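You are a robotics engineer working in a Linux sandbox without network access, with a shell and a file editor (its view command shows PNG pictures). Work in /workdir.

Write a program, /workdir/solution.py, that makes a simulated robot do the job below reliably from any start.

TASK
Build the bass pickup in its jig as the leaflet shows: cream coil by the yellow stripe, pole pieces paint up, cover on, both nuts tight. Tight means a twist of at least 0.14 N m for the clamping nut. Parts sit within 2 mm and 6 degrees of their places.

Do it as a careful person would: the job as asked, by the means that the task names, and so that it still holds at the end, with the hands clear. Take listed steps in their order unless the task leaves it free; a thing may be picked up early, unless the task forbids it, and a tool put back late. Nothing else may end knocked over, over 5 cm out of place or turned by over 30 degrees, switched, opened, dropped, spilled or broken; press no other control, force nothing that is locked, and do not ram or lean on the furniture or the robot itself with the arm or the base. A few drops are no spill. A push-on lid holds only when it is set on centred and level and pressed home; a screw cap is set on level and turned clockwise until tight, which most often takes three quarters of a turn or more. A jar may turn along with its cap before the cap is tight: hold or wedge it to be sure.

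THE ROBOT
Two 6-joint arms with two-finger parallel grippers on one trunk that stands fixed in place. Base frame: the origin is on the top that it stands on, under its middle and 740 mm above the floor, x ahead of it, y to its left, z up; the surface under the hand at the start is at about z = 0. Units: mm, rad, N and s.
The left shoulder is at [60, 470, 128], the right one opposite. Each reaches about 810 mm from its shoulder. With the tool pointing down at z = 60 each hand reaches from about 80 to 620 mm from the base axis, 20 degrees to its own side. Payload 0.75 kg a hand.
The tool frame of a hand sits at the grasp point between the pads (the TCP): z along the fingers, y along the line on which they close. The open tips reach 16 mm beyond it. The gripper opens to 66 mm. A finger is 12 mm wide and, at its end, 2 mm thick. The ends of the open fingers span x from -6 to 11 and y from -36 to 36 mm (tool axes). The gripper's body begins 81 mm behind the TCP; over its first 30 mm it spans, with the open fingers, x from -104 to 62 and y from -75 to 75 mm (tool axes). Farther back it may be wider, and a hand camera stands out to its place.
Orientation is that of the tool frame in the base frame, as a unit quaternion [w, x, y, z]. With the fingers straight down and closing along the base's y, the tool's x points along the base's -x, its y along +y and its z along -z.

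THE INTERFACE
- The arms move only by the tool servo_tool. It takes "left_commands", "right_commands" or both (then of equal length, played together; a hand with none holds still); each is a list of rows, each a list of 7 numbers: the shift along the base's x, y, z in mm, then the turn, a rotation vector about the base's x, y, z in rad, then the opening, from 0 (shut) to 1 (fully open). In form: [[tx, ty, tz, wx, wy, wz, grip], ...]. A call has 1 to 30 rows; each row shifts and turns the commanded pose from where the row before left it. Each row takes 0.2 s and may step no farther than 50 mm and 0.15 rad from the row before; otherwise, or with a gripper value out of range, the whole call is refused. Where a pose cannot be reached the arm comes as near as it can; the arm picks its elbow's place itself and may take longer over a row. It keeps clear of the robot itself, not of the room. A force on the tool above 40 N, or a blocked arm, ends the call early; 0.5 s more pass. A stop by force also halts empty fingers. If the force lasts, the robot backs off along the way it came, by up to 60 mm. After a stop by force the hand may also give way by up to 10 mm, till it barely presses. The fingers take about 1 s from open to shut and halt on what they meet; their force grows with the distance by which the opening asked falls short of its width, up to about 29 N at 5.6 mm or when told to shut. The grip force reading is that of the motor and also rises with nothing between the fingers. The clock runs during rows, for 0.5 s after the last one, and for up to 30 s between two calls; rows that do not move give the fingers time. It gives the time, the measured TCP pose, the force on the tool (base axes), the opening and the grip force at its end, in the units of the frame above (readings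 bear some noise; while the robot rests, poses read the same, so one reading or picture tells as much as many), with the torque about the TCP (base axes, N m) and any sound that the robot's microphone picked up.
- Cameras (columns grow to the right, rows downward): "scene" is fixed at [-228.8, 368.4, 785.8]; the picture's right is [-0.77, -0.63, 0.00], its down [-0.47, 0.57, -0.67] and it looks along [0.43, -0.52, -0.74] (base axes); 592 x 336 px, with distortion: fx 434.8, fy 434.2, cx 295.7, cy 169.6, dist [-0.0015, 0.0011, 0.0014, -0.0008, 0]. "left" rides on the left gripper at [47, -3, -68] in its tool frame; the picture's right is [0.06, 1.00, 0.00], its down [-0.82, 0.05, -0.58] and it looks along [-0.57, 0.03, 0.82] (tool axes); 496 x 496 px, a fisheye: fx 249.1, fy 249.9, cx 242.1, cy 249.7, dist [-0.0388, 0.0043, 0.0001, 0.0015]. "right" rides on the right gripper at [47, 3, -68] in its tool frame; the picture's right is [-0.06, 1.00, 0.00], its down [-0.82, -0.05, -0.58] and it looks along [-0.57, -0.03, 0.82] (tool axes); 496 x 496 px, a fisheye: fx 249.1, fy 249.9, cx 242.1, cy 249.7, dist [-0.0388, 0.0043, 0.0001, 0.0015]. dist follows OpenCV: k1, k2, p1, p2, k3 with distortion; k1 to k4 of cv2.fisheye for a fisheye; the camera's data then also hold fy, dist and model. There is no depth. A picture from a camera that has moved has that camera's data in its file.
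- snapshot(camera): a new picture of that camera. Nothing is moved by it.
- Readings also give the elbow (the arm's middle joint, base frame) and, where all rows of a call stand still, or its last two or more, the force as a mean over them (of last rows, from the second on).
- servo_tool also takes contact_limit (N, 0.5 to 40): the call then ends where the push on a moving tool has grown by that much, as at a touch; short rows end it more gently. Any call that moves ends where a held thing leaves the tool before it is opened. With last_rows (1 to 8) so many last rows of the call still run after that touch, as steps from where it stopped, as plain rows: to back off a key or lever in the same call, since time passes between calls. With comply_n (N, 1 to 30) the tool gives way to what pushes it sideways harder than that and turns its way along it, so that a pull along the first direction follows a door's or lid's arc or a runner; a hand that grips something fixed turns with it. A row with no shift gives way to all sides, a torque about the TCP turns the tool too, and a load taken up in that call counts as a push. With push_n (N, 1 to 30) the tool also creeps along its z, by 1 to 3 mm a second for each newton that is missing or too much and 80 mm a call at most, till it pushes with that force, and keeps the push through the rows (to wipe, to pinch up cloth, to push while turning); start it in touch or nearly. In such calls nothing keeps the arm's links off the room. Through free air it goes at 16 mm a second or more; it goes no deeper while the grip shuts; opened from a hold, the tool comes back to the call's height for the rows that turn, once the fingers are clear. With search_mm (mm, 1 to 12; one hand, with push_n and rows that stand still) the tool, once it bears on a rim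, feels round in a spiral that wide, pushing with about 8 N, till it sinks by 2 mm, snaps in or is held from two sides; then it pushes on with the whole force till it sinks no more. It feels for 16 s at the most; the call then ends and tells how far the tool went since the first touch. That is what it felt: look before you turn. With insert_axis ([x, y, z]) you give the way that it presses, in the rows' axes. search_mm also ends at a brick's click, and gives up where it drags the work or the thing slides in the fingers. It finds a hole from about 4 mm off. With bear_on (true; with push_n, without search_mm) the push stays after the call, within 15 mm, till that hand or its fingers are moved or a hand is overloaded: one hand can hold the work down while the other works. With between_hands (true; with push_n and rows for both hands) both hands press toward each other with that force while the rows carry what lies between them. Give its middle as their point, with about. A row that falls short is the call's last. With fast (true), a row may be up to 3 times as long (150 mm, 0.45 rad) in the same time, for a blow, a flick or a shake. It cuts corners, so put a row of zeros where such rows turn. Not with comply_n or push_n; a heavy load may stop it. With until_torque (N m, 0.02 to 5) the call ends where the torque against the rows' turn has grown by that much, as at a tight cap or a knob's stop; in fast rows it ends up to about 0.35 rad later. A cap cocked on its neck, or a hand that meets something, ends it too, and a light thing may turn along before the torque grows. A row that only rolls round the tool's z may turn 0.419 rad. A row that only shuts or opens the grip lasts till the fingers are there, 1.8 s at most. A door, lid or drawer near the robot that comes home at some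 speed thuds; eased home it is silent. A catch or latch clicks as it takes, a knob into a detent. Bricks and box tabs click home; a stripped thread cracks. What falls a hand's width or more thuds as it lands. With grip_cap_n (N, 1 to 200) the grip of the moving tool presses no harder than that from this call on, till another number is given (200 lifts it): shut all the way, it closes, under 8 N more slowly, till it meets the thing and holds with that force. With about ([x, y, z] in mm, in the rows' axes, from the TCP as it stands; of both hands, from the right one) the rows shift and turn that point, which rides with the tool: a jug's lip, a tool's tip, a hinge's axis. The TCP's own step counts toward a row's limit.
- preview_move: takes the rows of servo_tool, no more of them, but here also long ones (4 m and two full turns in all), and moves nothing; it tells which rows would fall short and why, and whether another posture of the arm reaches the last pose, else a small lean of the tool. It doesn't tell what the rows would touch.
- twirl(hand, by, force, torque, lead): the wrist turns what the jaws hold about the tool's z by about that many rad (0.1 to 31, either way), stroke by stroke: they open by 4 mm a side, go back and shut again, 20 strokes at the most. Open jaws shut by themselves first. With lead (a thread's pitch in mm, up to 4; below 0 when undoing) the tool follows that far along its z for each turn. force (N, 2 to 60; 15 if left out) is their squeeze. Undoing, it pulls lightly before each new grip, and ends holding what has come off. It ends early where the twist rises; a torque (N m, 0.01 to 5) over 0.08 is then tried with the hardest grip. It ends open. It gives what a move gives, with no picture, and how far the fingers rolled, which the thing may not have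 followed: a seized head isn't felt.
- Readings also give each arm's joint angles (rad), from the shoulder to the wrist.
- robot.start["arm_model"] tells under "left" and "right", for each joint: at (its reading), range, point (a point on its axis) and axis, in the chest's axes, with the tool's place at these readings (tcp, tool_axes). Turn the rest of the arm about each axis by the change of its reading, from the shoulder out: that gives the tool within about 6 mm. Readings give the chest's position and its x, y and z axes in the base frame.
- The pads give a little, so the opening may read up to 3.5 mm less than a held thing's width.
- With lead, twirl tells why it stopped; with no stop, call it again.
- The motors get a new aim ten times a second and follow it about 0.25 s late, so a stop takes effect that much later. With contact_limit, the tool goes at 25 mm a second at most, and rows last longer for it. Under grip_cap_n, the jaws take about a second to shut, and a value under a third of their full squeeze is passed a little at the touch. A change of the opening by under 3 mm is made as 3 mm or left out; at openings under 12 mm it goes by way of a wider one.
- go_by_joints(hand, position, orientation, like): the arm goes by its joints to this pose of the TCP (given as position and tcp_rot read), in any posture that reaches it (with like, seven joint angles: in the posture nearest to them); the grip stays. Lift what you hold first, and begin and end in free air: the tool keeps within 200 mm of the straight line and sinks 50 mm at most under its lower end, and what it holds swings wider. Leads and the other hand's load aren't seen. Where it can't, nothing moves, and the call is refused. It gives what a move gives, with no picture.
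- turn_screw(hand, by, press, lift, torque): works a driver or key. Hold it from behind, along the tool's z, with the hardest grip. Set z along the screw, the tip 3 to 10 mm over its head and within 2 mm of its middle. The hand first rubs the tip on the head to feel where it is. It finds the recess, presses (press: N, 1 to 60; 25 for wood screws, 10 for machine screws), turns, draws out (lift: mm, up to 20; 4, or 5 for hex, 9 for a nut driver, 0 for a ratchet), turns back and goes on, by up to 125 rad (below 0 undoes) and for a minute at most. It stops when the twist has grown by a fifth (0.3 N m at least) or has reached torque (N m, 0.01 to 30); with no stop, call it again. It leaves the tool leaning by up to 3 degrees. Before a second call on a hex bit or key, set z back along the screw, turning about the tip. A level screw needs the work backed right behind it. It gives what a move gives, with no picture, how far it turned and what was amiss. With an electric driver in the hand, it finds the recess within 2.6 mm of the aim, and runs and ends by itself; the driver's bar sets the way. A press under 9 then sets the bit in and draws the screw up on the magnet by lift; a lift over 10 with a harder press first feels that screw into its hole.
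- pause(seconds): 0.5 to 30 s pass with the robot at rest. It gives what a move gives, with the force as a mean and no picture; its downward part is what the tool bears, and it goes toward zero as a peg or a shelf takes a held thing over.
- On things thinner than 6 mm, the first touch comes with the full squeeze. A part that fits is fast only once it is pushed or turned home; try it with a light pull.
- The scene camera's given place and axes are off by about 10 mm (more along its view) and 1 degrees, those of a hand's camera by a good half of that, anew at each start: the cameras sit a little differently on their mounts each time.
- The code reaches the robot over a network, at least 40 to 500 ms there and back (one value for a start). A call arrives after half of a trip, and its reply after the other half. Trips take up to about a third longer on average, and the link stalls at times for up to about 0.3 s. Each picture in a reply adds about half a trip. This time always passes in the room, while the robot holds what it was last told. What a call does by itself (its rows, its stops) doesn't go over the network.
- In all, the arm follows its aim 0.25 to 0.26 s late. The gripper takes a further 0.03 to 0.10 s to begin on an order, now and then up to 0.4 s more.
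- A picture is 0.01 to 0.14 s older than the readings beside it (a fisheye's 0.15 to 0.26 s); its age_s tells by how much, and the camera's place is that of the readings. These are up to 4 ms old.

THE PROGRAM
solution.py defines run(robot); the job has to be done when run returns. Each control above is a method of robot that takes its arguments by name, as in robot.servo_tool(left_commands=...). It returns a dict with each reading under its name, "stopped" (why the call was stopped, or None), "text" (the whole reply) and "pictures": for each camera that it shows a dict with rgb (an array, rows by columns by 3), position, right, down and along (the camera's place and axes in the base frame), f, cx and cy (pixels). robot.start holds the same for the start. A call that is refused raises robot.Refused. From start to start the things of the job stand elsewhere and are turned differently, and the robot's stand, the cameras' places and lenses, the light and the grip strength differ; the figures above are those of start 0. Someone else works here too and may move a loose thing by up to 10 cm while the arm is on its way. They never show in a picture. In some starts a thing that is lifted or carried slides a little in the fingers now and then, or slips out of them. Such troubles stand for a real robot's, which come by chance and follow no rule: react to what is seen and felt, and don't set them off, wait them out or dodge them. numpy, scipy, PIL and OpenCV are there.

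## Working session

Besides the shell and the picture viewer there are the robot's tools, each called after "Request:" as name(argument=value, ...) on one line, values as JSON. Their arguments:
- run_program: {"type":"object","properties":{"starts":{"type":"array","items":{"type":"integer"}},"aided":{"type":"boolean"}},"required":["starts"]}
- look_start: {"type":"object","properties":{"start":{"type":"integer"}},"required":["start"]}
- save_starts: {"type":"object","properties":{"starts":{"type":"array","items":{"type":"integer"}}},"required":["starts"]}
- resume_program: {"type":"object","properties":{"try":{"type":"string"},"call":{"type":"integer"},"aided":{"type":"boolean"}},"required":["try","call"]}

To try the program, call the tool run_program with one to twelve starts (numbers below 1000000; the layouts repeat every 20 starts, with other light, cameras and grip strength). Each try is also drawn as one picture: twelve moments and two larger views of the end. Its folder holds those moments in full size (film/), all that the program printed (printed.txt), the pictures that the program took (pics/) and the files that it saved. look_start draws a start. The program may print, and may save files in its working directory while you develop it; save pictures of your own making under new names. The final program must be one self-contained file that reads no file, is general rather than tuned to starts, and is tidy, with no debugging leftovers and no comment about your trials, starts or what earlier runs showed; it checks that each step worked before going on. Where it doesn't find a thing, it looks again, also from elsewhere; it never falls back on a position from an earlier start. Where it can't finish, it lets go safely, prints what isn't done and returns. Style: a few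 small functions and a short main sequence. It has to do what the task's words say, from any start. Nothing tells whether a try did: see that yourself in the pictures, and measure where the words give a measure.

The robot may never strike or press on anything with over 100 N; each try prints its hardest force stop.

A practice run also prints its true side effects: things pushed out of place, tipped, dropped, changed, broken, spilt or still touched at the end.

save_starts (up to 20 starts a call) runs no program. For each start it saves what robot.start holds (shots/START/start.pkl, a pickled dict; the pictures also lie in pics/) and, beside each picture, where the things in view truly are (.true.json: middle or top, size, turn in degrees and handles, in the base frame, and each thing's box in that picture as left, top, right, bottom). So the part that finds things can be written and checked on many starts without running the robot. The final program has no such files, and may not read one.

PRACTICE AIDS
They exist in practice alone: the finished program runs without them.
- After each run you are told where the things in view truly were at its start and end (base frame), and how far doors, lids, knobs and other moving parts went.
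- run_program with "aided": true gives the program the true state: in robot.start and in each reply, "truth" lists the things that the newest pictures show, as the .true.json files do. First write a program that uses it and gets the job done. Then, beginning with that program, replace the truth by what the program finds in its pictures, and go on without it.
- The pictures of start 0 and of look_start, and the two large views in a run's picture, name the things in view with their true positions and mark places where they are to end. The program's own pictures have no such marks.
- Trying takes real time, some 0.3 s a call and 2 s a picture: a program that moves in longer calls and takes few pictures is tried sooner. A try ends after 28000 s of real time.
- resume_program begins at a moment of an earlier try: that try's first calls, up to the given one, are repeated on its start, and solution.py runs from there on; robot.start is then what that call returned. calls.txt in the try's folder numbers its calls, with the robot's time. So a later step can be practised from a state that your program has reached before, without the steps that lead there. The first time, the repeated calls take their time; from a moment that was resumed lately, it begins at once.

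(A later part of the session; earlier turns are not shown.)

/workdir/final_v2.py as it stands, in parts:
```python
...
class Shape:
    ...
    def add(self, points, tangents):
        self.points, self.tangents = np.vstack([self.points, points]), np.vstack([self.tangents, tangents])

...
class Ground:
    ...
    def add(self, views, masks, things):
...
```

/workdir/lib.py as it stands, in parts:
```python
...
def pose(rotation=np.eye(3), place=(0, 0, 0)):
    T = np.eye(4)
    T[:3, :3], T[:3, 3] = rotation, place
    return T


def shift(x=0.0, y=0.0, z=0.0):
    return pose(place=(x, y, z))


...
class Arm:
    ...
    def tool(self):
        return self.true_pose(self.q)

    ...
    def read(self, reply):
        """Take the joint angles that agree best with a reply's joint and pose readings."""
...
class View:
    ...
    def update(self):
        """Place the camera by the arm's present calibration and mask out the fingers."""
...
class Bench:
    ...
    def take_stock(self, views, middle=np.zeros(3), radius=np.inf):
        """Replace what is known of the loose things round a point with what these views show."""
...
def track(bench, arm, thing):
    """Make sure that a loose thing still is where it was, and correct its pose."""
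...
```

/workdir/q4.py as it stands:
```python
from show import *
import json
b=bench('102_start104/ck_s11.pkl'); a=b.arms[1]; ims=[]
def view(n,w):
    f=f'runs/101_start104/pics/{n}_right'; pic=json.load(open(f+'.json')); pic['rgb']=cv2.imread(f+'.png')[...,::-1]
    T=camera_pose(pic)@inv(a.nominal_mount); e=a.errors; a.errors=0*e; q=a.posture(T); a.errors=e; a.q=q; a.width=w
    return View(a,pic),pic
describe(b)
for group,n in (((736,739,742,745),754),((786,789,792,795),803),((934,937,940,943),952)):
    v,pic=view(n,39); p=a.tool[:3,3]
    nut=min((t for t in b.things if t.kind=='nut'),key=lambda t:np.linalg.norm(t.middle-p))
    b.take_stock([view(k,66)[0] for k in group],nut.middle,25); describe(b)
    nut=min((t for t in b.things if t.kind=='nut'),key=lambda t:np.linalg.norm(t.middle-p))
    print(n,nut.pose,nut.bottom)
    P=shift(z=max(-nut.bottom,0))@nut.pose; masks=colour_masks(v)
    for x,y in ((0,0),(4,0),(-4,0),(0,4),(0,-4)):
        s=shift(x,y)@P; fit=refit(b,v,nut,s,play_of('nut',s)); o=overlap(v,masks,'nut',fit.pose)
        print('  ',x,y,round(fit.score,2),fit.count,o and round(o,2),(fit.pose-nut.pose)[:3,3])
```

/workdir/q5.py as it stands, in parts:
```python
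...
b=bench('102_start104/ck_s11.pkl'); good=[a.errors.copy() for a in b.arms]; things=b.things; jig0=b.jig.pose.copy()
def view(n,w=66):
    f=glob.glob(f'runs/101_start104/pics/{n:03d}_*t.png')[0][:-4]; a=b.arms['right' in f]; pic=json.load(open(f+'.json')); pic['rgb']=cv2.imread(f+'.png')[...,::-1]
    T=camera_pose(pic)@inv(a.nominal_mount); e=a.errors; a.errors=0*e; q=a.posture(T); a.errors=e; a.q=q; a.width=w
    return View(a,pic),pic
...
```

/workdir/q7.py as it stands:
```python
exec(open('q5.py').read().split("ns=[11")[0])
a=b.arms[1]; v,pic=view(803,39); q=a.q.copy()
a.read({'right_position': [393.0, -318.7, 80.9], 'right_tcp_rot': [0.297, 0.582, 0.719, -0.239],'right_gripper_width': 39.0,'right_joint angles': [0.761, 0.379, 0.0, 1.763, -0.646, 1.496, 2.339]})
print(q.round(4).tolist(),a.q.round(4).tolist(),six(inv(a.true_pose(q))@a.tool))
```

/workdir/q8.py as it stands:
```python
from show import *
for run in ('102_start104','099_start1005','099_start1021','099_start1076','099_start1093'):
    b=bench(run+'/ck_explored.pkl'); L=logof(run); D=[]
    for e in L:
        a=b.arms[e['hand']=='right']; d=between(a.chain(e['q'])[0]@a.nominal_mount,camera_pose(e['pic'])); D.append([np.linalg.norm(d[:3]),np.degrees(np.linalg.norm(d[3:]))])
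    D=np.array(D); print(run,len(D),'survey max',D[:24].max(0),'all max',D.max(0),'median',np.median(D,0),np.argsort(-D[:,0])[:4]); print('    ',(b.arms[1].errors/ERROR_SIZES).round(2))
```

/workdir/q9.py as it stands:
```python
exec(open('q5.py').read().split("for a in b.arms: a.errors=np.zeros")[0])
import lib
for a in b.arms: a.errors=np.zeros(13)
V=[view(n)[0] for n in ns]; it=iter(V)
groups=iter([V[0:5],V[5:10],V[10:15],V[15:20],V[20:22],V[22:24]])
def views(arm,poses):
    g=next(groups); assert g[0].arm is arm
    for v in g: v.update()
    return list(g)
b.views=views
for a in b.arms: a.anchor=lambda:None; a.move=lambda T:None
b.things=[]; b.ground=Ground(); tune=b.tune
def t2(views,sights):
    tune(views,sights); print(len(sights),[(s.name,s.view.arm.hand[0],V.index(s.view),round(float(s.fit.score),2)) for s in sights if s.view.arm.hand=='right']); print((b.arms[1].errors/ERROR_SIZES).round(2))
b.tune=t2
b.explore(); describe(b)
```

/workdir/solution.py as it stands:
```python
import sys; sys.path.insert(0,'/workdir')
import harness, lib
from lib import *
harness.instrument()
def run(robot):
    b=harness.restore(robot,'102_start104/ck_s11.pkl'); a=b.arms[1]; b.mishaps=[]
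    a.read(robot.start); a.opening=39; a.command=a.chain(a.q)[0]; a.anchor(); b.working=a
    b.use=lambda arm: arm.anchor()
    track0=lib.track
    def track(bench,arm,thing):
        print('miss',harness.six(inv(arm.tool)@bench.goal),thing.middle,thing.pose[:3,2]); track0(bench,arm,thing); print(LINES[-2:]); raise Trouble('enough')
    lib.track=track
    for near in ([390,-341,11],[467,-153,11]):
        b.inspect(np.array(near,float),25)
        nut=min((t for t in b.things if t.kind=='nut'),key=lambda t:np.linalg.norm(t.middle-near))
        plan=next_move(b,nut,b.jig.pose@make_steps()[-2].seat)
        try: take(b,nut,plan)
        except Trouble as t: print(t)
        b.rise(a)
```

```bash
cd /workdir && cat > q10.py <<'E'
exec(open('q5.py').read().split("ns=[11")[0])
a=b.arms[1]; rng=np.random.default_rng(1); a.errors=np.array([-0.8,-0.42,0.09,0.18,0.51,1.58,-0.83,0.47,0.16,0.81,0.45,-0.23,0.35])*ERROR_SIZES
for group,n in (((786,789,792,795),803),((934,937,940,943),952)):
  for k in range(4):
    v,pic=view(n,39); p=a.tool[:3,3]; b.things=list(things)
    nut=min((t for t in b.things if t.kind=='nut'),key=lambda t:np.linalg.norm(t.middle-p))
    W=[view(k,66)[0] for k in group]
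    for w in W+[v]: w.q=w.q+rng.normal(size=6)*0.0008; w.update()
    b.take_stock(W,nut.middle,25)
    nut=min((t for t in b.things if t.kind=='nut'),key=lambda t:np.linalg.norm(t.middle-p))
    print(n,nut.middle,nut.pose[:3,2],end=' ')
    nut.pose=shift(z=max(-nut.bottom,0))@nut.pose; b.look=lambda arm:v
    try: track(b,a,nut)
    except Trouble as t: print('FAIL',end='')
    print(LINES[-2:])
E
python q10.py
```

```text
803 [ 390.16 -341.44   11.04] [-0.13  0.99  0.  ] ['track nut 0.66 52 [-0.2  0.4 -1.6 -0.3 -0.  -0. ]', '   filled 0.94']
803 [ 390.34 -341.22   11.11] [-0.14  0.99  0.  ] ['track nut 0.76 60 [-0.2  1.  -0.3 -0.   0.  -0. ]', '   filled 0.93']
803 [ 390.31 -341.21   11.19] [-0.15  0.99  0.  ] ['track nut 0.78 62 [-0.1  1.  -0.3  0.2  0.   0. ]', '   filled 0.94']
803 [ 389.99 -340.99   11.23] [-0.15  0.99  0.  ] ['track nut 0.78 62 [-0.2  0.6 -0.5  0.6  0.   0. ]', '   filled 0.93']
952 [ 467.83 -152.79   11.21] [-0.63  0.78  0.  ] ['track nut 0.68 54 [-0.1  1.  -0.1 -1.5  0.   0. ]', '   filled 0.93']
952 [ 467.98 -153.07   11.07] [-0.68  0.74  0.  ] ['track nut 0.71 56 [-0.1  1.8 -0.7  2.3  0.   0. ]', '   filled 0.94']
952 [ 467.11 -152.71   11.32] [-0.61  0.8   0.  ] ['track nut 0.71 56 [-0.1 -0.3 -0.6 -2.7  0.  -0. ]', '   filled 0.94']
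952 [ 467.94 -153.04   11.44] [-0.63  0.78  0.  ] ['track nut 0.68 54 [-0.1  0.5  0.4 -1.7  0.  -0. ]', '   filled 0.94']
```

```bash
cd /workdir && rm -f q4.py q5.py q6.py q7.py q8.py q9.py q10.py && sh build.sh && python final.py && diff final_v2.py solution.py; awk 'length>135' solution.py; python - <<'E'
import ast,re
s=open('/workdir/solution.py').read(); t=ast.parse(s)
names=set()
for n in ast.walk(t):
    if isinstance(n,(ast.FunctionDef,ast.ClassDef)): names.add(n.name)
for n in t.body:
    if isinstance(n,ast.Assign):
        for x in ast.walk(n.targets[0]):
            if isinstance(x,ast.Name): names.add(x.id)
print('unused',[n for n in names if len(re.findall(r'\b'+n+r'\b',s))<2 and not n.startswith('__')])
print(re.findall(r'.*(?:start \d|trial|debug|TODO|open\().*',s))
E
head -18 solution.py
```

```text
1929 lines
970c970
<     """Whether a thing can be at its place: ahead of the robot, and neither floating nor inside another thing."""
---
>     """Whether a thing can be at its place: not out at the table's near edge, nor floating, nor inside another thing."""
975c975,976
<     return thing.middle[0] > 0 and not inside and not floating
---
>     jig = next(other for other in known if other.name == "jig")
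>     return thing.middle[0] > jig.middle[0] - 300 and not inside and not floating
unused ['run']
[]
"""Build the bass pickup in its jig: baseplate, coils, pole pieces, cover, and two tight nuts.

The hand cameras find the jig and the parts by fitting their shapes to the pictures, and the same pictures calibrate the arms.
Each part is taken, stood up first if need be, measured in the fingers, led into its seat and checked there.
Lengths are in mm, and a pose is a 4 x 4 matrix in the base frame unless it is said to be in another.
"""
import collections
import contextlib
import functools
import itertools
import re

import cv2
import numpy as np
from scipy.optimize import least_squares
from scipy.spatial.transform import Rotation

# ------------------------------------------------------------------ geometry
```

Request:
run_program(starts=[112,113,114,115,116,117,118,119,120,121,122,123])

```text
start 112: the program ran to its end; ended at 1586 s after 1037 calls; force stops 0; side effects: none; picture: runs/105_start112/film.png
truly, at the start (base frame, mm): pickup baseplate middle [283.0, 235.0, 18.0], turned -90.0 degrees; pickup coil middle [352.0, 172.0, 6.0], turned -69.0 degrees; pole piece middle [412.0, -97.0, 10.0], turned 144.0 degrees; pole piece middle [246.0, -242.0, 10.0], turned 145.0 degrees; pole piece middle [205.0, -210.0, 10.0], turned 39.0 degrees; pole piece middle [139.0, -162.0, 10.0], turned -112.0 degrees; pickup coil middle [363.0, 284.0, 6.0], turned -90.0 degrees; pole piece middle [375.0, -247.0, 10.0], turned -10.0 degrees; pole piece middle [222.0, -125.0, 10.0], turned -34.0 degrees; pole piece middle [174.0, -129.0, 10.0], turned 168.0 degrees; pole piece middle [270.0, -349.0, 10.0], turned -80.0 degrees; pickup cover middle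 [444.0, 278.0, 10.0], turned -107.0 degrees; clamping nut middle [454.0, -198.0, 11.0], turned -70.0 degrees; clamping nut middle [478.0, -279.0, 11.0], turned 110.0 degrees; leaflet middle [651.0, 27.0, 133.0], turned -89.0 degrees
truly, at the end (base frame, mm): pickup baseplate middle [313.0, 0.0, 32.0], turned -90.0 degrees; pickup coil middle [296.0, 0.0, 36.0], turned 90.0 degrees; pole piece middle [296.0, -10.0, 40.0], turned -160.0 degrees; pole piece middle [297.0, 28.0, 40.0], turned -96.0 degrees; pole piece middle [296.0, -29.0, 40.0], turned 4.0 degrees; pole piece middle [296.0, 9.0, 40.0], turned 121.0 degrees; pickup coil middle [330.0, 0.0, 36.0], turned 90.0 degrees; pole piece middle [329.0, -10.0, 40.0], turned -110.0 degrees; pole piece middle [329.0, 9.0, 40.0], turned -142.0 degrees; pole piece middle [329.0, 28.0, 40.0], turned 100.0 degrees; pole piece middle [330.0, -29.0, 40.0], turned -163.0 degrees; pickup cover middle [313.0, -1.0, 40.0], turned -90.0 degrees; clamping nut middle [313.0, 63.0, 48.0], turned 146.0 degrees; clamping nut middle [313.0, -63.0, 48.0], turned -39.0 degrees

start 113: the program ran to its end; ended at 1912 s after 1203 calls; force stops 0; side effects: none; picture: runs/105_start113/film.png
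truly, at the start (base frame, mm): pickup baseplate middle [183.0, 235.0, 18.0], turned -90.0 degrees; pickup coil middle [390.0, 66.0, 6.0], turned 93.0 degrees; pole piece middle [139.0, -332.0, 10.0], turned 70.0 degrees; pole piece middle [126.0, -151.0, 10.0], turned 142.0 degrees; pole piece middle [263.0, -301.0, 10.0], turned -73.0 degrees; pickup coil middle [280.0, 338.0, 6.0], turned -108.0 degrees; pole piece middle [-2.0, -248.0, 10.0], turned 15.0 degrees; pole piece middle [234.0, -422.0, 10.0], turned -104.0 degrees; pole piece middle [204.0, -190.0, 14.0], turned -90.0 degrees; pole piece middle [31.0, -183.0, 10.0], turned -94.0 degrees; pickup cover middle [358.0, 225.0, 10.0], turned -86.0 degrees; clamping nut middle [231.0, -155.0, 11.0], turned -161.0 degrees; clamping nut middle [381.0, -170.0, 11.0], turned 134.0 degrees; leaflet middle [553.0, -35.0, 133.0], turned -95.0 degrees
truly, at the end (base frame, mm): pickup baseplate middle [213.0, 0.0, 32.0], turned -90.0 degrees; pickup coil middle [196.0, 0.0, 36.0], turned -90.0 degrees; pole piece middle [196.0, 28.0, 40.0], turned -105.0 degrees; pole piece middle [197.0, 9.0, 40.0], turned -64.0 degrees; pole piece middle [196.0, -10.0, 40.0], turned -176.0 degrees; pole piece middle [196.0, -29.0, 40.0], turned -44.0 degrees; pickup coil middle [229.0, 0.0, 36.0], turned -90.0 degrees; pole piece middle [229.0, -10.0, 40.0], turned 45.0 degrees; pole piece middle [229.0, 28.0, 40.0], turned 157.0 degrees; pole piece middle [229.0, 9.0, 40.0], turned -43.0 degrees; pole piece middle [230.0, -29.0, 40.0], turned -96.0 degrees; pickup cover middle [213.0, -1.0, 40.0], turned -90.0 degrees; clamping nut middle [213.0, -63.0, 48.0], turned -20.0 degrees; clamping nut middle [213.0, 63.0, 48.0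], turned -129.0 degrees

start 114: the program ran to its end; ended at 1793 s after 1211 calls; force stops 0; side effects: none; picture: runs/105_start114/film.png
truly, at the start (base frame, mm): pickup baseplate middle [183.0, 285.0, 18.0], turned -90.0 degrees; pickup coil middle [302.0, 229.0, 6.0], turned 87.0 degrees; pole piece middle [143.0, -134.0, 10.0], turned -110.0 degrees; pole piece middle [70.0, -115.0, 10.0], turned -47.0 degrees; pole piece middle [71.0, 6.0, 10.0], turned 42.0 degrees; pole piece middle [204.0, -230.0, 14.0], turned -90.0 degrees; pickup coil middle [327.0, 424.0, 6.0], turned 15.0 degrees; pole piece middle [251.0, -277.0, 10.0], turned 167.0 degrees; pole piece middle [242.0, -76.0, 10.0], turned 123.0 degrees; pole piece middle [263.0, -140.0, 10.0], turned 147.0 degrees; pickup cover middle [439.0, 315.0, 10.0], turned -8.0 degrees; clamping nut middle [369.0, -69.0, 11.0], turned 95.0 degrees; clamping nut middle [311.0, -84.0, 11.0], turned 128.0 degrees; leaflet middle [522.0, -17.0, 133.0], turned -88.0 degrees
truly, at the end (base frame, mm): pickup baseplate middle [105.0, 128.0, 4.0], turned -96.0 degrees; pickup coil middle [302.0, 229.0, 6.0], turned 87.0 degrees; pole piece middle [143.0, -134.0, 10.0], turned -110.0 degrees; pole piece middle [70.0, -115.0, 10.0], turned -47.0 degrees; pole piece middle [71.0, 6.0, 10.0], turned 42.0 degrees; pole piece middle [204.0, -230.0, 14.0], turned -90.0 degrees; pickup coil middle [327.0, 424.0, 6.0], turned 15.0 degrees; pole piece middle [251.0, -277.0, 10.0], turned 167.0 degrees; pole piece middle [242.0, -76.0, 10.0], turned 123.0 degrees; pole piece middle [263.0, -140.0, 10.0], turned 147.0 degrees; pickup cover middle [439.0, 315.0, 10.0], turned -8.0 degrees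; clamping nut middle [369.0, -69.0, 11.0], turned 95.0 degrees; clamping nut middle [311.0, -84.0, 11.0], turned 128.0 degrees
Mishap on trying to fit a plate: stopped in row 9 (left hand): the held thing left the tool; the commanded pose is now the measured one
Mishap on trying to fit a plate: the plate would not go into its seat
Mishap on trying to fit a plate: the plate would not go into its seat
Mishap on trying to fit a plate: the plate would not go into its seat
Mishap on trying to fit a plate: the plate would not go into its seat
Mishap on trying to fit a plate: the plate would not go into its seat
Mishap on trying to fit a plate: the plate would not go into its seat
Mishap on trying to fit a plate: the plate would not go into its seat
Not done: fit a plate, fit a cream coil, fit a black coil, fit a blue pole, fit a blue pole, fit a blue pole, fit a blue pole, fit a red pole, fit a red pole, fit a red pole, fit a red pole, fit a cover, fit a nut, fit a nut, tighten a nut, tighten a nut

start 115: the program ran to its end; ended at 4393 s after 2326 calls; force stops 0; side effects: none; picture: runs/105_start115/film.png
truly, at the start (base frame, mm): pickup baseplate middle [133.0, 235.0, 18.0], turned -90.0 degrees; pickup coil middle [325.0, 18.0, 6.0], turned -156.0 degrees; pole piece middle [180.0, -239.0, 10.0], turned -40.0 degrees; pole piece middle [106.0, -132.0, 10.0], turned -35.0 degrees; pole piece middle [73.0, -97.0, 10.0], turned 93.0 degrees; pole piece middle [154.0, -280.0, 14.0], turned -90.0 degrees; pickup coil middle [224.0, 252.0, 6.0], turned 65.0 degrees; pole piece middle [-18.0, -213.0, 10.0], turned 29.0 degrees; pole piece middle [202.0, -365.0, 10.0], turned -145.0 degrees; pole piece middle [96.0, -238.0, 10.0], turned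 146.0 degrees; pole piece middle [47.0, -283.0, 10.0], turned 171.0 degrees; pickup cover middle [321.0, 248.0, 10.0], turned -70.0 degrees; clamping nut middle [295.0, -65.0, 11.0], turned 29.0 degrees; clamping nut middle [293.0, -212.0, 11.0], turned 169.0 degrees; leaflet middle [516.0, -78.0, 133.0], turned -88.0 degrees
truly, at the end (base frame, mm): pickup baseplate middle [82.0, 16.0, 4.0], turned -89.0 degrees; pickup coil middle [325.0, 18.0, 6.0], turned -156.0 degrees; pole piece middle [180.0, -239.0, 10.0], turned -40.0 degrees; pole piece middle [106.0, -132.0, 10.0], turned -35.0 degrees; pole piece middle [73.0, -97.0, 10.0], turned 93.0 degrees; pole piece middle [154.0, -280.0, 14.0], turned -90.0 degrees; pickup coil middle [224.0, 252.0, 6.0], turned 65.0 degrees; pole piece middle [-18.0, -213.0, 10.0], turned 29.0 degrees; pole piece middle [202.0, -365.0, 10.0], turned -145.0 degrees; pole piece middle [96.0, -238.0, 10.0], turned 146.0 degrees; pole piece middle [47.0, -283.0, 10.0], turned 171.0 degrees; pickup cover middle [321.0, 248.0, 10.0], turned -70.0 degrees; clamping nut middle [295.0, -65.0, 11.0], turned 29.0 degrees; clamping nut middle [293.0, -212.0, 11.0], turned 169.0 degrees; leaflet middle [516.0, -78.0, 133.0], turned -88.0 degrees
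Mishap on trying to fit a plate: stopped in row 11 (left hand): the held thing left the tool; the commanded pose is now the measured one
Mishap on trying to fit a plate: the plate part could not be brought into a good position
Mishap on trying to fit a plate: the plate part could not be brought into a good position
Mishap on trying to fit a plate: the plate part could not be brought into a good position
Mishap on trying to fit a plate: the plate part could not be brought into a good position
Mishap on trying to fit a plate: the plate part could not be brought into a good position
Mishap on trying to fit a plate: the plate part could not be brought into a good position
Mishap on trying to fit a plate: the plate part could not be brought into a good position
Not done: fit a plate, fit a cream coil, fit a black coil, fit a blue pole, fit a blue pole, fit a blue pole, fit a blue pole, fit a red pole, fit a red pole, fit a red pole, fit a red pole, fit a cover, fit a nut, fit a nut, tighten a nut, tighten a nut

start 116: the program ran to its end; ended at 2096 s after 1578 calls; force stops 0; side effects: none; picture: runs/105_start116/film.png
truly, at the start (base frame, mm): pickup baseplate middle [233.0, 235.0, 18.0], turned -90.0 degrees; pickup coil middle [281.0, 128.0, 6.0], turned -6.0 degrees; pole piece middle [104.0, -157.0, 10.0], turned -21.0 degrees; pole piece middle [114.0, -198.0, 10.0], turned 154.0 degrees; pole piece middle [148.0, -142.0, 10.0], turned 43.0 degrees; pole piece middle [128.0, -239.0, 10.0], turned -136.0 degrees; pickup coil middle [318.0, 220.0, 6.0], turned -52.0 degrees; pole piece middle [170.0, -52.0, 10.0], turned 35.0 degrees; pole piece middle [196.0, -260.0, 10.0], turned 158.0 degrees; pole piece middle [165.0, -183.0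, 10.0], turned -71.0 degrees; pole piece middle [179.0, -296.0, 5.0], turned 95.0 degrees; pickup cover middle [436.0, 222.0, 10.0], turned -70.0 degrees; clamping nut middle [309.0, -162.0, 11.0], turned -76.0 degrees; clamping nut middle [314.0, -257.0, 11.0], turned -64.0 degrees; leaflet middle [496.0, -113.0, 133.0], turned -82.0 degrees
truly, at the end (base frame, mm): pickup baseplate middle [263.0, 1.0, 32.0], turned -90.0 degrees; pickup coil middle [246.0, 0.0, 36.0], turned -90.0 degrees; pole piece middle [246.0, 29.0, 40.0], turned -135.0 degrees; pole piece middle [246.0, 10.0, 40.0], turned -165.0 degrees; pole piece middle [247.0, -9.0, 40.0], turned 75.0 degrees; pole piece middle [246.0, -28.0, 40.0], turned -135.0 degrees; pickup coil middle [279.0, 0.0, 36.0], turned -90.0 degrees; pole piece middle [279.0, -9.0, 40.0], turned 75.0 degrees; pole piece middle [280.0, 10.0, 40.0], turned -105.0 degrees; pole piece middle [279.0, -28.0, 40.0], turned -75.0 degrees; pole piece middle [280.0, 29.0, 40.0], turned 135.0 degrees; pickup cover middle [263.0, -1.0, 40.0], turned -90.0 degrees; clamping nut middle [263.0, 63.0, 48.0], turned -99.0 degrees; clamping nut middle [263.0, -63.0, 48.0], turned 3.0 degrees
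Mishap on trying to fit a cream coil: the coil is no longer where it was
Mishap on trying to fit a red pole: the pole would not go into its seat

start 117: the program ran to its end; ended at 1647 s after 1159 calls; force stops 0; side effects: none; picture: runs/105_start117/film.png
truly, at the start (base frame, mm): pickup baseplate middle [233.0, 185.0, 18.0], turned -90.0 degrees; pickup coil middle [318.0, 107.0, 6.0], turned -90.0 degrees; pole piece middle [159.0, -153.0, 10.0], turned 87.0 degrees; pole piece middle [84.0, -276.0, 10.0], turned -96.0 degrees; pole piece middle [185.0, -67.0, 10.0], turned -26.0 degrees; pole piece middle [167.0, -343.0, 10.0], turned -109.0 degrees; pickup coil middle [173.0, 350.0, 6.0], turned -43.0 degrees; pole piece middle [138.0, -217.0, 10.0], turned -44.0 degrees; pole piece middle [222.0, -330.0, 14.0], turned -90.0 degrees; pole piece middle [201.0, -173.0, 10.0], turned -146.0 degrees; pole piece middle [43.0, -207.0, 10.0], turned 61.0 degrees; pickup cover middle [411.0, 109.0, 10.0], turned 92.0 degrees; clamping nut middle [292.0, -167.0, 11.0], turned 29.0 degrees; clamping nut middle [354.0, -315.0, 11.0], turned 74.0 degrees; leaflet middle [595.0, -57.0, 133.0], turned -97.0 degrees
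truly, at the end (base frame, mm): pickup baseplate middle [263.0, -49.0, 32.0], turned -90.0 degrees; pickup coil middle [246.0, -49.0, 36.0], turned -90.0 degrees; pole piece middle [246.0, -78.0, 40.0], turned 75.0 degrees; pole piece middle [246.0, -40.0, 40.0], turned -75.0 degrees; pole piece middle [247.0, -59.0, 40.0], turned 15.0 degrees; pole piece middle [247.0, -21.0, 40.0], turned 105.0 degrees; pickup coil middle [279.0, -50.0, 36.0], turned 90.0 degrees; pole piece middle [280.0, -59.0, 40.0], turned -15.0 degrees; pole piece middle [280.0, -21.0, 40.0], turned -45.0 degrees; pole piece middle [279.0, -78.0, 40.0], turned -165.0 degrees; pole piece middle [280.0, -40.0, 40.0], turned 105.0 degrees; pickup cover middle [263.0, -51.0, 40.0], turned 90.0 degrees; clamping nut middle [263.0, 13.0, 48.0], turned -179.0 degrees; clamping nut middle [263.0, -113.0, 48.0], turned -55.0 degrees

start 118: the program ran to its end; ended at 2341 s after 1711 calls; force stops 0; side effects: none; picture: runs/105_start118/film.png
truly, at the start (base frame, mm): pickup baseplate middle [83.0, 235.0, 18.0], turned -90.0 degrees; pickup coil middle [208.0, 132.0, 6.0], turned 140.0 degrees; pole piece middle [-7.0, -145.0, 10.0], turned 33.0 degrees; pole piece middle [72.0, -250.0, 14.0], turned -90.0 degrees; pole piece middle [57.0, -140.0, 10.0], turned -86.0 degrees; pole piece middle [275.0, -179.0, 10.0], turned -154.0 degrees; pickup coil middle [170.0, 357.0, 6.0], turned 95.0 degrees; pole piece middle [104.0, -145.0, 5.0], turned -169.0 degrees; pole piece middle [-4.0, -344.0, 10.0], turned -124.0 degrees; pole piece middle [30.0, -127.0, 10.0], turned -89.0 degrees; pole piece middle [-68.0, -267.0, 10.0], turned -85.0 degrees; pickup cover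 middle [341.0, 244.0, 10.0], turned -135.0 degrees; clamping nut middle [275.0, -132.0, 11.0], turned 50.0 degrees; clamping nut middle [217.0, -267.0, 11.0], turned 177.0 degrees; leaflet middle [440.0, -74.0, 133.0], turned -96.0 degrees
truly, at the end (base frame, mm): pickup baseplate middle [113.0, 0.0, 32.0], turned -90.0 degrees; pole piece middle [96.0, 9.0, 40.0], turned 44.0 degrees; pole piece middle [96.0, 28.0, 40.0], turned -164.0 degrees; pole piece middle [96.0, -29.0, 40.0], turned -133.0 degrees; pole piece middle [96.0, -10.0, 40.0], turned 130.0 degrees; pole piece middle [129.0, 28.0, 40.0], turned 165.0 degrees; pole piece middle [128.0, 9.0, 40.0], turned 135.0 degrees; pole piece middle [129.0, -10.0, 40.0], turned 47.0 degrees; pole piece middle [129.0, -29.0, 40.0], turned -102.0 degrees; pickup cover middle [113.0, -1.0, 40.0], turned 90.0 degrees; clamping nut middle [113.0, 63.0, 48.0], turned -100.0 degrees; clamping nut middle [113.0, -63.0, 48.0], turned -109.0 degrees; leaflet middle [440.0, -74.0, 133.0], turned -96.0 degrees
Mishap on trying to fit a nut: the nut is no longer where it was

start 119: the program ran to its end; ended at 2036 s after 1145 calls; force stops 0; side effects: none; picture: runs/105_start119/film.png
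truly, at the start (base frame, mm): pickup baseplate middle [283.0, 235.0, 18.0], turned -90.0 degrees; pickup coil middle [322.0, 141.0, 6.0], turned -175.0 degrees; pole piece middle [118.0, -61.0, 10.0], turned -114.0 degrees; pole piece middle [245.0, -282.0, 10.0], turned 17.0 degrees; pole piece middle [304.0, -220.0, 14.0], turned -90.0 degrees; pole piece middle [430.0, -214.0, 10.0], turned 26.0 degrees; pickup coil middle [418.0, 361.0, 6.0], turned 31.0 degrees; pole piece middle [245.0, -195.0, 10.0], turned -114.0 degrees; pole piece middle [133.0, -331.0, 10.0], turned -139.0 degrees; pole piece middle [147.0, -67.0, 10.0], turned 22.0 degrees; pole piece middle [247.0, -235.0, 10.0], turned 49.0 degrees; pickup cover middle [474.0, 260.0, 10.0], turned -17.0 degrees; clamping nut middle [407.0, -107.0, 11.0], turned -57.0 degrees; clamping nut middle [292.0, -394.0, 11.0], turned -78.0 degrees; leaflet middle [624.0, -78.0, 133.0], turned -100.0 degrees
truly, at the end (base frame, mm): pickup baseplate middle [313.0, 0.0, 32.0], turned -90.0 degrees; pickup coil middle [296.0, 0.0, 36.0], turned -90.0 degrees; pole piece middle [296.0, -10.0, 40.0], turned 151.0 degrees; pole piece middle [296.0, 28.0, 40.0], turned 130.0 degrees; pole piece middle [296.0, 9.0, 40.0], turned 165.0 degrees; pole piece middle [296.0, -29.0, 40.0], turned 15.0 degrees; pickup coil middle [329.0, 0.0, 36.0], turned 90.0 degrees; pole piece middle [329.0, 28.0, 40.0], turned -13.0 degrees; pole piece middle [329.0, 9.0, 40.0], turned 75.0 degrees; pole piece middle [329.0, -29.0, 40.0], turned -88.0 degrees; pole piece middle [329.0, -10.0, 40.0], turned 169.0 degrees; pickup cover middle [313.0, -1.0, 40.0], turned -90.0 degrees; clamping nut middle [313.0, 63.0, 48.0], turned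 -155.0 degrees; clamping nut middle [313.0, -63.0, 48.0], turned -67.0 degrees

start 120: the program ran to its end; ended at 1699 s after 1247 calls; force stops 0; side effects: none; picture: runs/105_start120/film.png
truly, at the start (base frame, mm): pickup baseplate middle [233.0, 185.0, 18.0], turned -90.0 degrees; pickup coil middle [416.0, 22.0, 6.0], turned 140.0 degrees; pole piece middle [144.0, -315.0, 10.0], turned 14.0 degrees; pole piece middle [153.0, -176.0, 10.0], turned 116.0 degrees; pole piece middle [191.0, -347.0, 10.0], turned -127.0 degrees; pickup coil middle [317.0, 140.0, 6.0], turned 90.0 degrees; pole piece middle [173.0, -229.0, 10.0], turned 5.0 degrees; pole piece middle [222.0, -330.0, 14.0], turned -90.0 degrees; pole piece middle [205.0, -193.0, 10.0], turned 113.0 degrees; pole piece middle [114.0, -221.0, 10.0], turned 143.0 degrees; pickup cover middle [426.0, 152.0, 10.0], turned -117.0 degrees; clamping nut middle [379.0, -98.0, 11.0], turned -174.0 degrees; clamping nut middle [330.0, -231.0, 11.0], turned 122.0 degrees; leaflet middle [602.0, -106.0, 133.0], turned -90.0 degrees
truly, at the end (base frame, mm): pickup baseplate middle [263.0, -50.0, 32.0], turned -90.0 degrees; pickup coil middle [247.0, -50.0, 36.0], turned 90.0 degrees; pole piece middle [246.0, -60.0, 40.0], turned 15.0 degrees; pole piece middle [247.0, -41.0, 40.0], turned 45.0 degrees; pole piece middle [247.0, -79.0, 40.0], turned 106.0 degrees; pole piece middle [247.0, -22.0, 40.0], turned 135.0 degrees; pickup coil middle [280.0, -50.0, 36.0], turned -90.0 degrees; pole piece middle [280.0, -60.0, 40.0], turned 74.0 degrees; pole piece middle [280.0, -22.0, 40.0], turned -45.0 degrees; pole piece middle [280.0, -79.0, 40.0], turned 105.0 degrees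; pole piece middle [280.0, -41.0, 40.0], turned -165.0 degrees; pickup cover middle [263.0, -51.0, 40.0], turned -90.0 degrees; clamping nut middle [263.0, 13.0, 48.0], turned 118.0 degrees; clamping nut middle [263.0, -113.0, 48.0], turned 141.0 degrees

start 121: the program ran to its end; ended at 1692 s after 1168 calls; force stops 0; side effects: none; picture: runs/105_start121/film.png
truly, at the start (base frame, mm): pickup baseplate middle [233.0, 185.0, 18.0], turned -90.0 degrees; pickup coil middle [315.0, 151.0, 6.0], turned 119.0 degrees; pole piece middle [125.0, -104.0, 10.0], turned -19.0 degrees; pole piece middle [76.0, -249.0, 10.0], turned 90.0 degrees; pole piece middle [109.0, -248.0, 10.0], turned 130.0 degrees; pole piece middle [254.0, -330.0, 14.0], turned -90.0 degrees; pickup coil middle [252.0, 338.0, 6.0], turned 152.0 degrees; pole piece middle [82.0, -173.0, 10.0], turned 87.0 degrees; pole piece middle [222.0, -330.0, 14.0], turned -90.0 degrees; pole piece middle [416.0, -167.0, 10.0], turned -14.0 degrees; pole piece middle [172.0, -212.0, 10.0], turned 78.0 degrees; pickup cover middle [402.0, 151.0, 10.0], turned -81.0 degrees; clamping nut middle [381.0, -65.0, 11.0], turned 66.0 degrees; clamping nut middle [314.0, -234.0, 11.0], turned -64.0 degrees; leaflet middle [590.0, 4.0, 133.0], turned -97.0 degrees
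truly, at the end (base frame, mm): pickup baseplate middle [263.0, -50.0, 32.0], turned 90.0 degrees; pickup coil middle [246.0, -50.0, 36.0], turned -90.0 degrees; pole piece middle [246.0, -60.0, 40.0], turned 32.0 degrees; pole piece middle [246.0, -22.0, 40.0], turned 116.0 degrees; pole piece middle [246.0, -79.0, 40.0], turned 116.0 degrees; pole piece middle [246.0, -41.0, 40.0], turned -19.0 degrees; pickup coil middle [279.0, -50.0, 36.0], turned -90.0 degrees; pole piece middle [279.0, -60.0, 40.0], turned 134.0 degrees; pole piece middle [280.0, -22.0, 40.0], turned -43.0 degrees; pole piece middle [279.0, -41.0, 40.0], turned -18.0 degrees; pole piece middle [279.0, -79.0, 40.0], turned 72.0 degrees; pickup cover middle [263.0, -51.0, 40.0], turned -91.0 degrees; clamping nut middle [263.0, -113.0, 48.0], turned -72.0 degrees; clamping nut middle [263.0, 13.0, 48.0], turned 97.0 degrees

start 122: the program ran to its end; ended at 2057 s after 1193 calls; force stops 0; side effects: none; picture: runs/105_start122/film.png
truly, at the start (base frame, mm): pickup baseplate middle [133.0, 235.0, 18.0], turned -90.0 degrees; pickup coil middle [199.0, 164.0, 6.0], turned 75.0 degrees; pole piece middle [35.0, -76.0, 10.0], turned -86.0 degrees; pole piece middle [52.0, -145.0, 10.0], turned 166.0 degrees; pole piece middle [64.0, -103.0, 10.0], turned -132.0 degrees; pole piece middle [190.0, -291.0, 10.0], turned 159.0 degrees; pickup coil middle [371.0, 310.0, 6.0], turned -79.0 degrees; pole piece middle [25.0, -145.0, 10.0], turned 7.0 degrees; pole piece middle [101.0, -330.0, 10.0], turned -108.0 degrees; pole piece middle [277.0, -50.0, 10.0], turned 15.0 degrees; pole piece middle [16.0, -204.0, 10.0], turned -149.0 degrees; pickup cover middle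 [293.0, 170.0, 10.0], turned -63.0 degrees; clamping nut middle [337.0, -83.0, 11.0], turned 99.0 degrees; clamping nut middle [363.0, -287.0, 11.0], turned -49.0 degrees; leaflet middle [487.0, 4.0, 133.0], turned -87.0 degrees
truly, at the end (base frame, mm): pickup baseplate middle [162.0, 0.0, 32.0], turned -90.0 degrees; pickup coil middle [146.0, 0.0, 36.0], turned 90.0 degrees; pole piece middle [146.0, 28.0, 40.0], turned -108.0 degrees; pole piece middle [146.0, -29.0, 40.0], turned 174.0 degrees; pole piece middle [146.0, 9.0, 40.0], turned 15.0 degrees; pole piece middle [146.0, -10.0, 40.0], turned -157.0 degrees; pickup coil middle [179.0, 0.0, 36.0], turned 90.0 degrees; pole piece middle [179.0, 9.0, 40.0], turned 75.0 degrees; pole piece middle [179.0, 28.0, 40.0], turned 96.0 degrees; pole piece middle [179.0, -29.0, 40.0], turned 22.0 degrees; pole piece middle [179.0, -10.0, 40.0], turned -133.0 degrees; pickup cover middle [162.0, -1.0, 40.0], turned -90.0 degrees; clamping nut middle [163.0, 63.0, 48.0], turned 136.0 degrees; clamping nut middle [163.0, -63.0, 48.0], turned -19.0 degrees

start 123: the program ran to its end; ended at 2021 s after 1473 calls; force stops 0; side effects: none; picture: runs/105_start123/film.png
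truly, at the start (base frame, mm): pickup baseplate middle [83.0, 185.0, 18.0], turned -90.0 degrees; pickup coil middle [259.0, -26.0, 6.0], turned 172.0 degrees; pole piece middle [-58.0, -236.0, 10.0], turned -107.0 degrees; pole piece middle [130.0, -327.0, 10.0], turned 170.0 degrees; pole piece middle [252.0, -236.0, 10.0], turned -160.0 degrees; pole piece middle [206.0, -301.0, 10.0], turned 89.0 degrees; pickup coil middle [190.0, 282.0, 6.0], turned -95.0 degrees; pole piece middle [72.0, -270.0, 14.0], turned -90.0 degrees; pole piece middle [171.0, -371.0, 10.0], turned 43.0 degrees; pole piece middle [149.0, -288.0, 10.0], turned 139.0 degrees; pole piece middle [-9.0, -360.0, 10.0], turned -142.0 degrees; pickup cover middle [238.0, 104.0, 10.0], turned -96.0 degrees; clamping nut middle [183.0, -215.0, 11.0], turned -65.0 degrees; clamping nut middle [295.0, -272.0, 11.0], turned -86.0 degrees; leaflet middle [437.0, -117.0, 133.0], turned -89.0 degrees
truly, at the end (base frame, mm): pickup baseplate middle [113.0, -50.0, 32.0], turned -90.0 degrees; pickup coil middle [96.0, -50.0, 36.0], turned -90.0 degrees; pole piece middle [96.0, -60.0, 40.0], turned -102.0 degrees; pole piece middle [96.0, -22.0, 40.0], turned 137.0 degrees; pole piece middle [97.0, -79.0, 40.0], turned -170.0 degrees; pole piece middle [96.0, -41.0, 40.0], turned 125.0 degrees; pickup coil middle [129.0, -50.0, 36.0], turned -90.0 degrees; pole piece middle [129.0, -60.0, 40.0], turned -69.0 degrees; pole piece middle [129.0, -41.0, 40.0], turned 79.0 degrees; pole piece middle [130.0, -79.0, 40.0], turned 157.0 degrees; pole piece middle [129.0, -22.0, 40.0], turned 116.0 degrees; pickup cover middle [112.0, -51.0, 40.0], turned -90.0 degrees; clamping nut middle [113.0, -113.0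, 48.0], turned -174.0 degrees; clamping nut middle [113.0, 13.0, 48.0], turned 123.0 degrees; leaflet middle [437.0, -117.0, 133.0], turned -89.0 degrees
```

```bash
cd /workdir && cp solution.py final_v3.py && for r in 114 115; do ls runs/105_start$r/pics | grep png | sort -n | tr '\n' ' ' | sed 's/_left.png/L/g;s/_right.png/R/g' | cut -c1-900; echo; done; sed -n 85,175p runs/105_start114/calls.txt | awk '{printf "%s:%d:%s ",$1,$2,substr($4,1,4)}'; echo; sed -n 85,175p runs/105_start115/calls.txt | awk '{printf "%s:%d:%s ",$1,$2,substr($4,1,4)}'; grep -n "PLATE_TOP\b.*=\|PIN_Y.*=\|STUD_TOP.*=" src/c_shapes.py | head
```

```text
000L 000R 000_scene.png 012L 017L 021L 025L 028L 035R 040R 044R 048R 051R 056R 060R 063R 067R 071R 077L 081L 084L 089L 093L 098L 101L 107R 111R 119L 123L 138L 142L 145L 148L 153L 156L 160L 167L 170L 180L 183L 188L 203L 206L 211L 225L 228L 232L 247L 250L 255L 268L 282L 286L 289L 292L 296L 300L 303L 309L 313L 325L 329L 333L 341L 344L 348L 361L 364L 369L 378L 381L 385L 397L 409L 412L 416L 419L 423L 426L 429L 440L 443L 455L 458L 463L 473L 477L 481L 491L 494L 498L 513L 516L 520L 535L 550L 553L 556L 559L 565L 569L 572L 575L 578L 581L 584L 590R 595R 599R 602R 605R 609R 612R 618L 621L 624L 636L 639L 648L 652L 656L 669L 672L 676L 691L 694L 698L 707L 710L 714L 726L 743L 746L 749L 752L 757L 761L 766L 769L 772L 775L 778L 784R 788R 791R 795R 798R 801R 804R 809L 812L 815L 823L 825L 835L 838L 842L 854L 857L 861L 873L 876L 880L 894L 897L 901L 909L 921L 924L 927L 931L 936L 940L 943L 946L 949L 952L 955L 9

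000L 000R 000_scene.png 013L 018L 022L 026L 030L 037R 042R 046R 050R 054R 059R 063R 067R 072R 076R 083L 086L 090L 095L 099L 104L 108L 114R 117R 126L 131L 155R 160R 166R 172R 181R 184R 188R 195L 200L 204L 207L 211L 228L 233L 239L 242L 250L 255L 259L 263L 267L 283L 290L 295L 298L 306L 311L 314L 317L 322L 338L 343L 348L 351L 359L 364L 367L 370L 375L 393L 399L 404L 407L 415L 421L 424L 427L 431L 449L 454L 460L 463L 473L 479L 482L 485L 490R 493R 496R 503L 508L 511L 514L 518L 534L 539L 544L 547L 555L 560L 563L 566L 570L 585L 590L 595L 598L 605L 611L 614L 617L 621L 637L 643L 648L 651L 658L 663L 666L 669L 674L 688L 693L 698L 701L 709L 714L 717L 720L 724L 738L 744L 749L 752L 762L 767L 770L 773L 778R 782R 785R 791L 796L 799L 802L 806L 821L 826L 831L 834L 841L 846L 849L 852L 856L 872L 877L 882L 885L 892L 897L 901L 904L 908L 923L 928L 933L 936L 945L 950L 953L 956L 960L 975L 980L 985L 988L 996L 1001L 

85:139:go_b 86:142:serv 87:143:serv 88:143:snap 89:146:serv 90:147:serv 91:147:snap 92:172:prev 93:175:serv 94:175:go_b 95:175:prev 96:180:serv 97:181:serv 98:181:snap 99:182:serv 100:184:serv 101:184:snap 102:186:serv 103:187:serv 104:188:serv 105:188:prev 106:190:serv 107:193:serv 108:193:go_b 109:194:serv 110:195:serv 111:197:serv 112:198:go_b 113:201:serv 114:202:serv 115:202:snap 116:205:serv 117:207:serv 118:207:snap 119:210:serv 120:211:serv 121:211:snap 122:214:serv 123:215:serv 124:215:snap 125:218:go_b 126:221:serv 127:222:serv 128:223:snap 129:225:serv 130:227:serv 131:227:snap 132:231:serv 133:232:serv 134:232:snap 135:232:prev 136:232:prev 137:233:go_b 138:236:serv 139:237:serv 140:238:serv 141:238:snap 142:240:serv 143:241:serv 144:241:snap 145:243:serv 146:244:serv 147:246:serv 148:247:serv 149:247:prev 150:249:serv 151:250:serv 152:251:serv 153:251:snap 154:253:serv 155:254:serv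 156:255:snap 157:256:serv 158:258:serv 159:259:serv 160:259:snap 161:261:serv 162:263:serv 163:264:serv 164:266:serv 165:267:serv 166:269:serv 167:270:serv 168:273:serv 169:274:serv 170:276:serv 171:278:serv 172:279:serv 173:280:serv 174:280:snap 175:283:serv 
85:147:snap 86:149:serv 87:150:go_b 88:154:serv 89:155:serv 90:155:snap 91:158:serv 92:159:serv 93:159:snap 94:181:prev 95:181:prev 96:183:serv 97:184:go_b 98:184:prev 99:189:serv 100:190:serv 101:191:snap 102:192:serv 103:194:serv 104:195:serv 105:195:snap 106:197:serv 107:199:serv 108:200:serv 109:202:serv 110:203:serv 111:204:serv 112:204:prev 113:205:prev 114:206:serv 115:208:serv 116:209:serv 117:213:serv 118:214:go_b 119:215:serv 120:216:serv 121:217:serv 122:222:serv 123:223:go_b 124:227:serv 125:228:serv 126:228:snap 127:231:serv 128:234:serv 129:237:serv 130:238:serv 131:238:snap 132:241:serv 133:245:serv 134:247:serv 135:248:serv 136:248:snap 137:251:serv 138:254:serv 139:257:serv 140:258:serv 141:258:snap 142:260:go_b 143:263:serv 144:270:serv 145:271:serv 146:274:serv 147:275:serv 148:276:serv 149:277:snap 150:280:serv 151:281:serv 152:281:snap 153:286:serv 154:287:serv 155:287:snap 156:293:serv 157:294:go_b 158:301:serv 159:302:serv 160:303:serv 161:303:snap 162:305:serv 163:309:serv 164:311:serv 165:312:serv 166:312:snap 167:316:serv 168:317:serv 169:317:snap 170:320:serv 171:321:serv 172:322:snap 173:325:go_b 174:328:serv 175:329:serv 6:BLOCK_TOP, STUD_TOP, STUD_Y = 28.0, 45.0, 63.0
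7:PLATE_TOP, COIL_X, COIL_TOP, HOLE_YS = 2.0, 16.5, 12.0, (-28.5, -9.5, 9.5, 28.5)
8:PIN_Y, PIN_RADIUS = 40.0, 1.4
```

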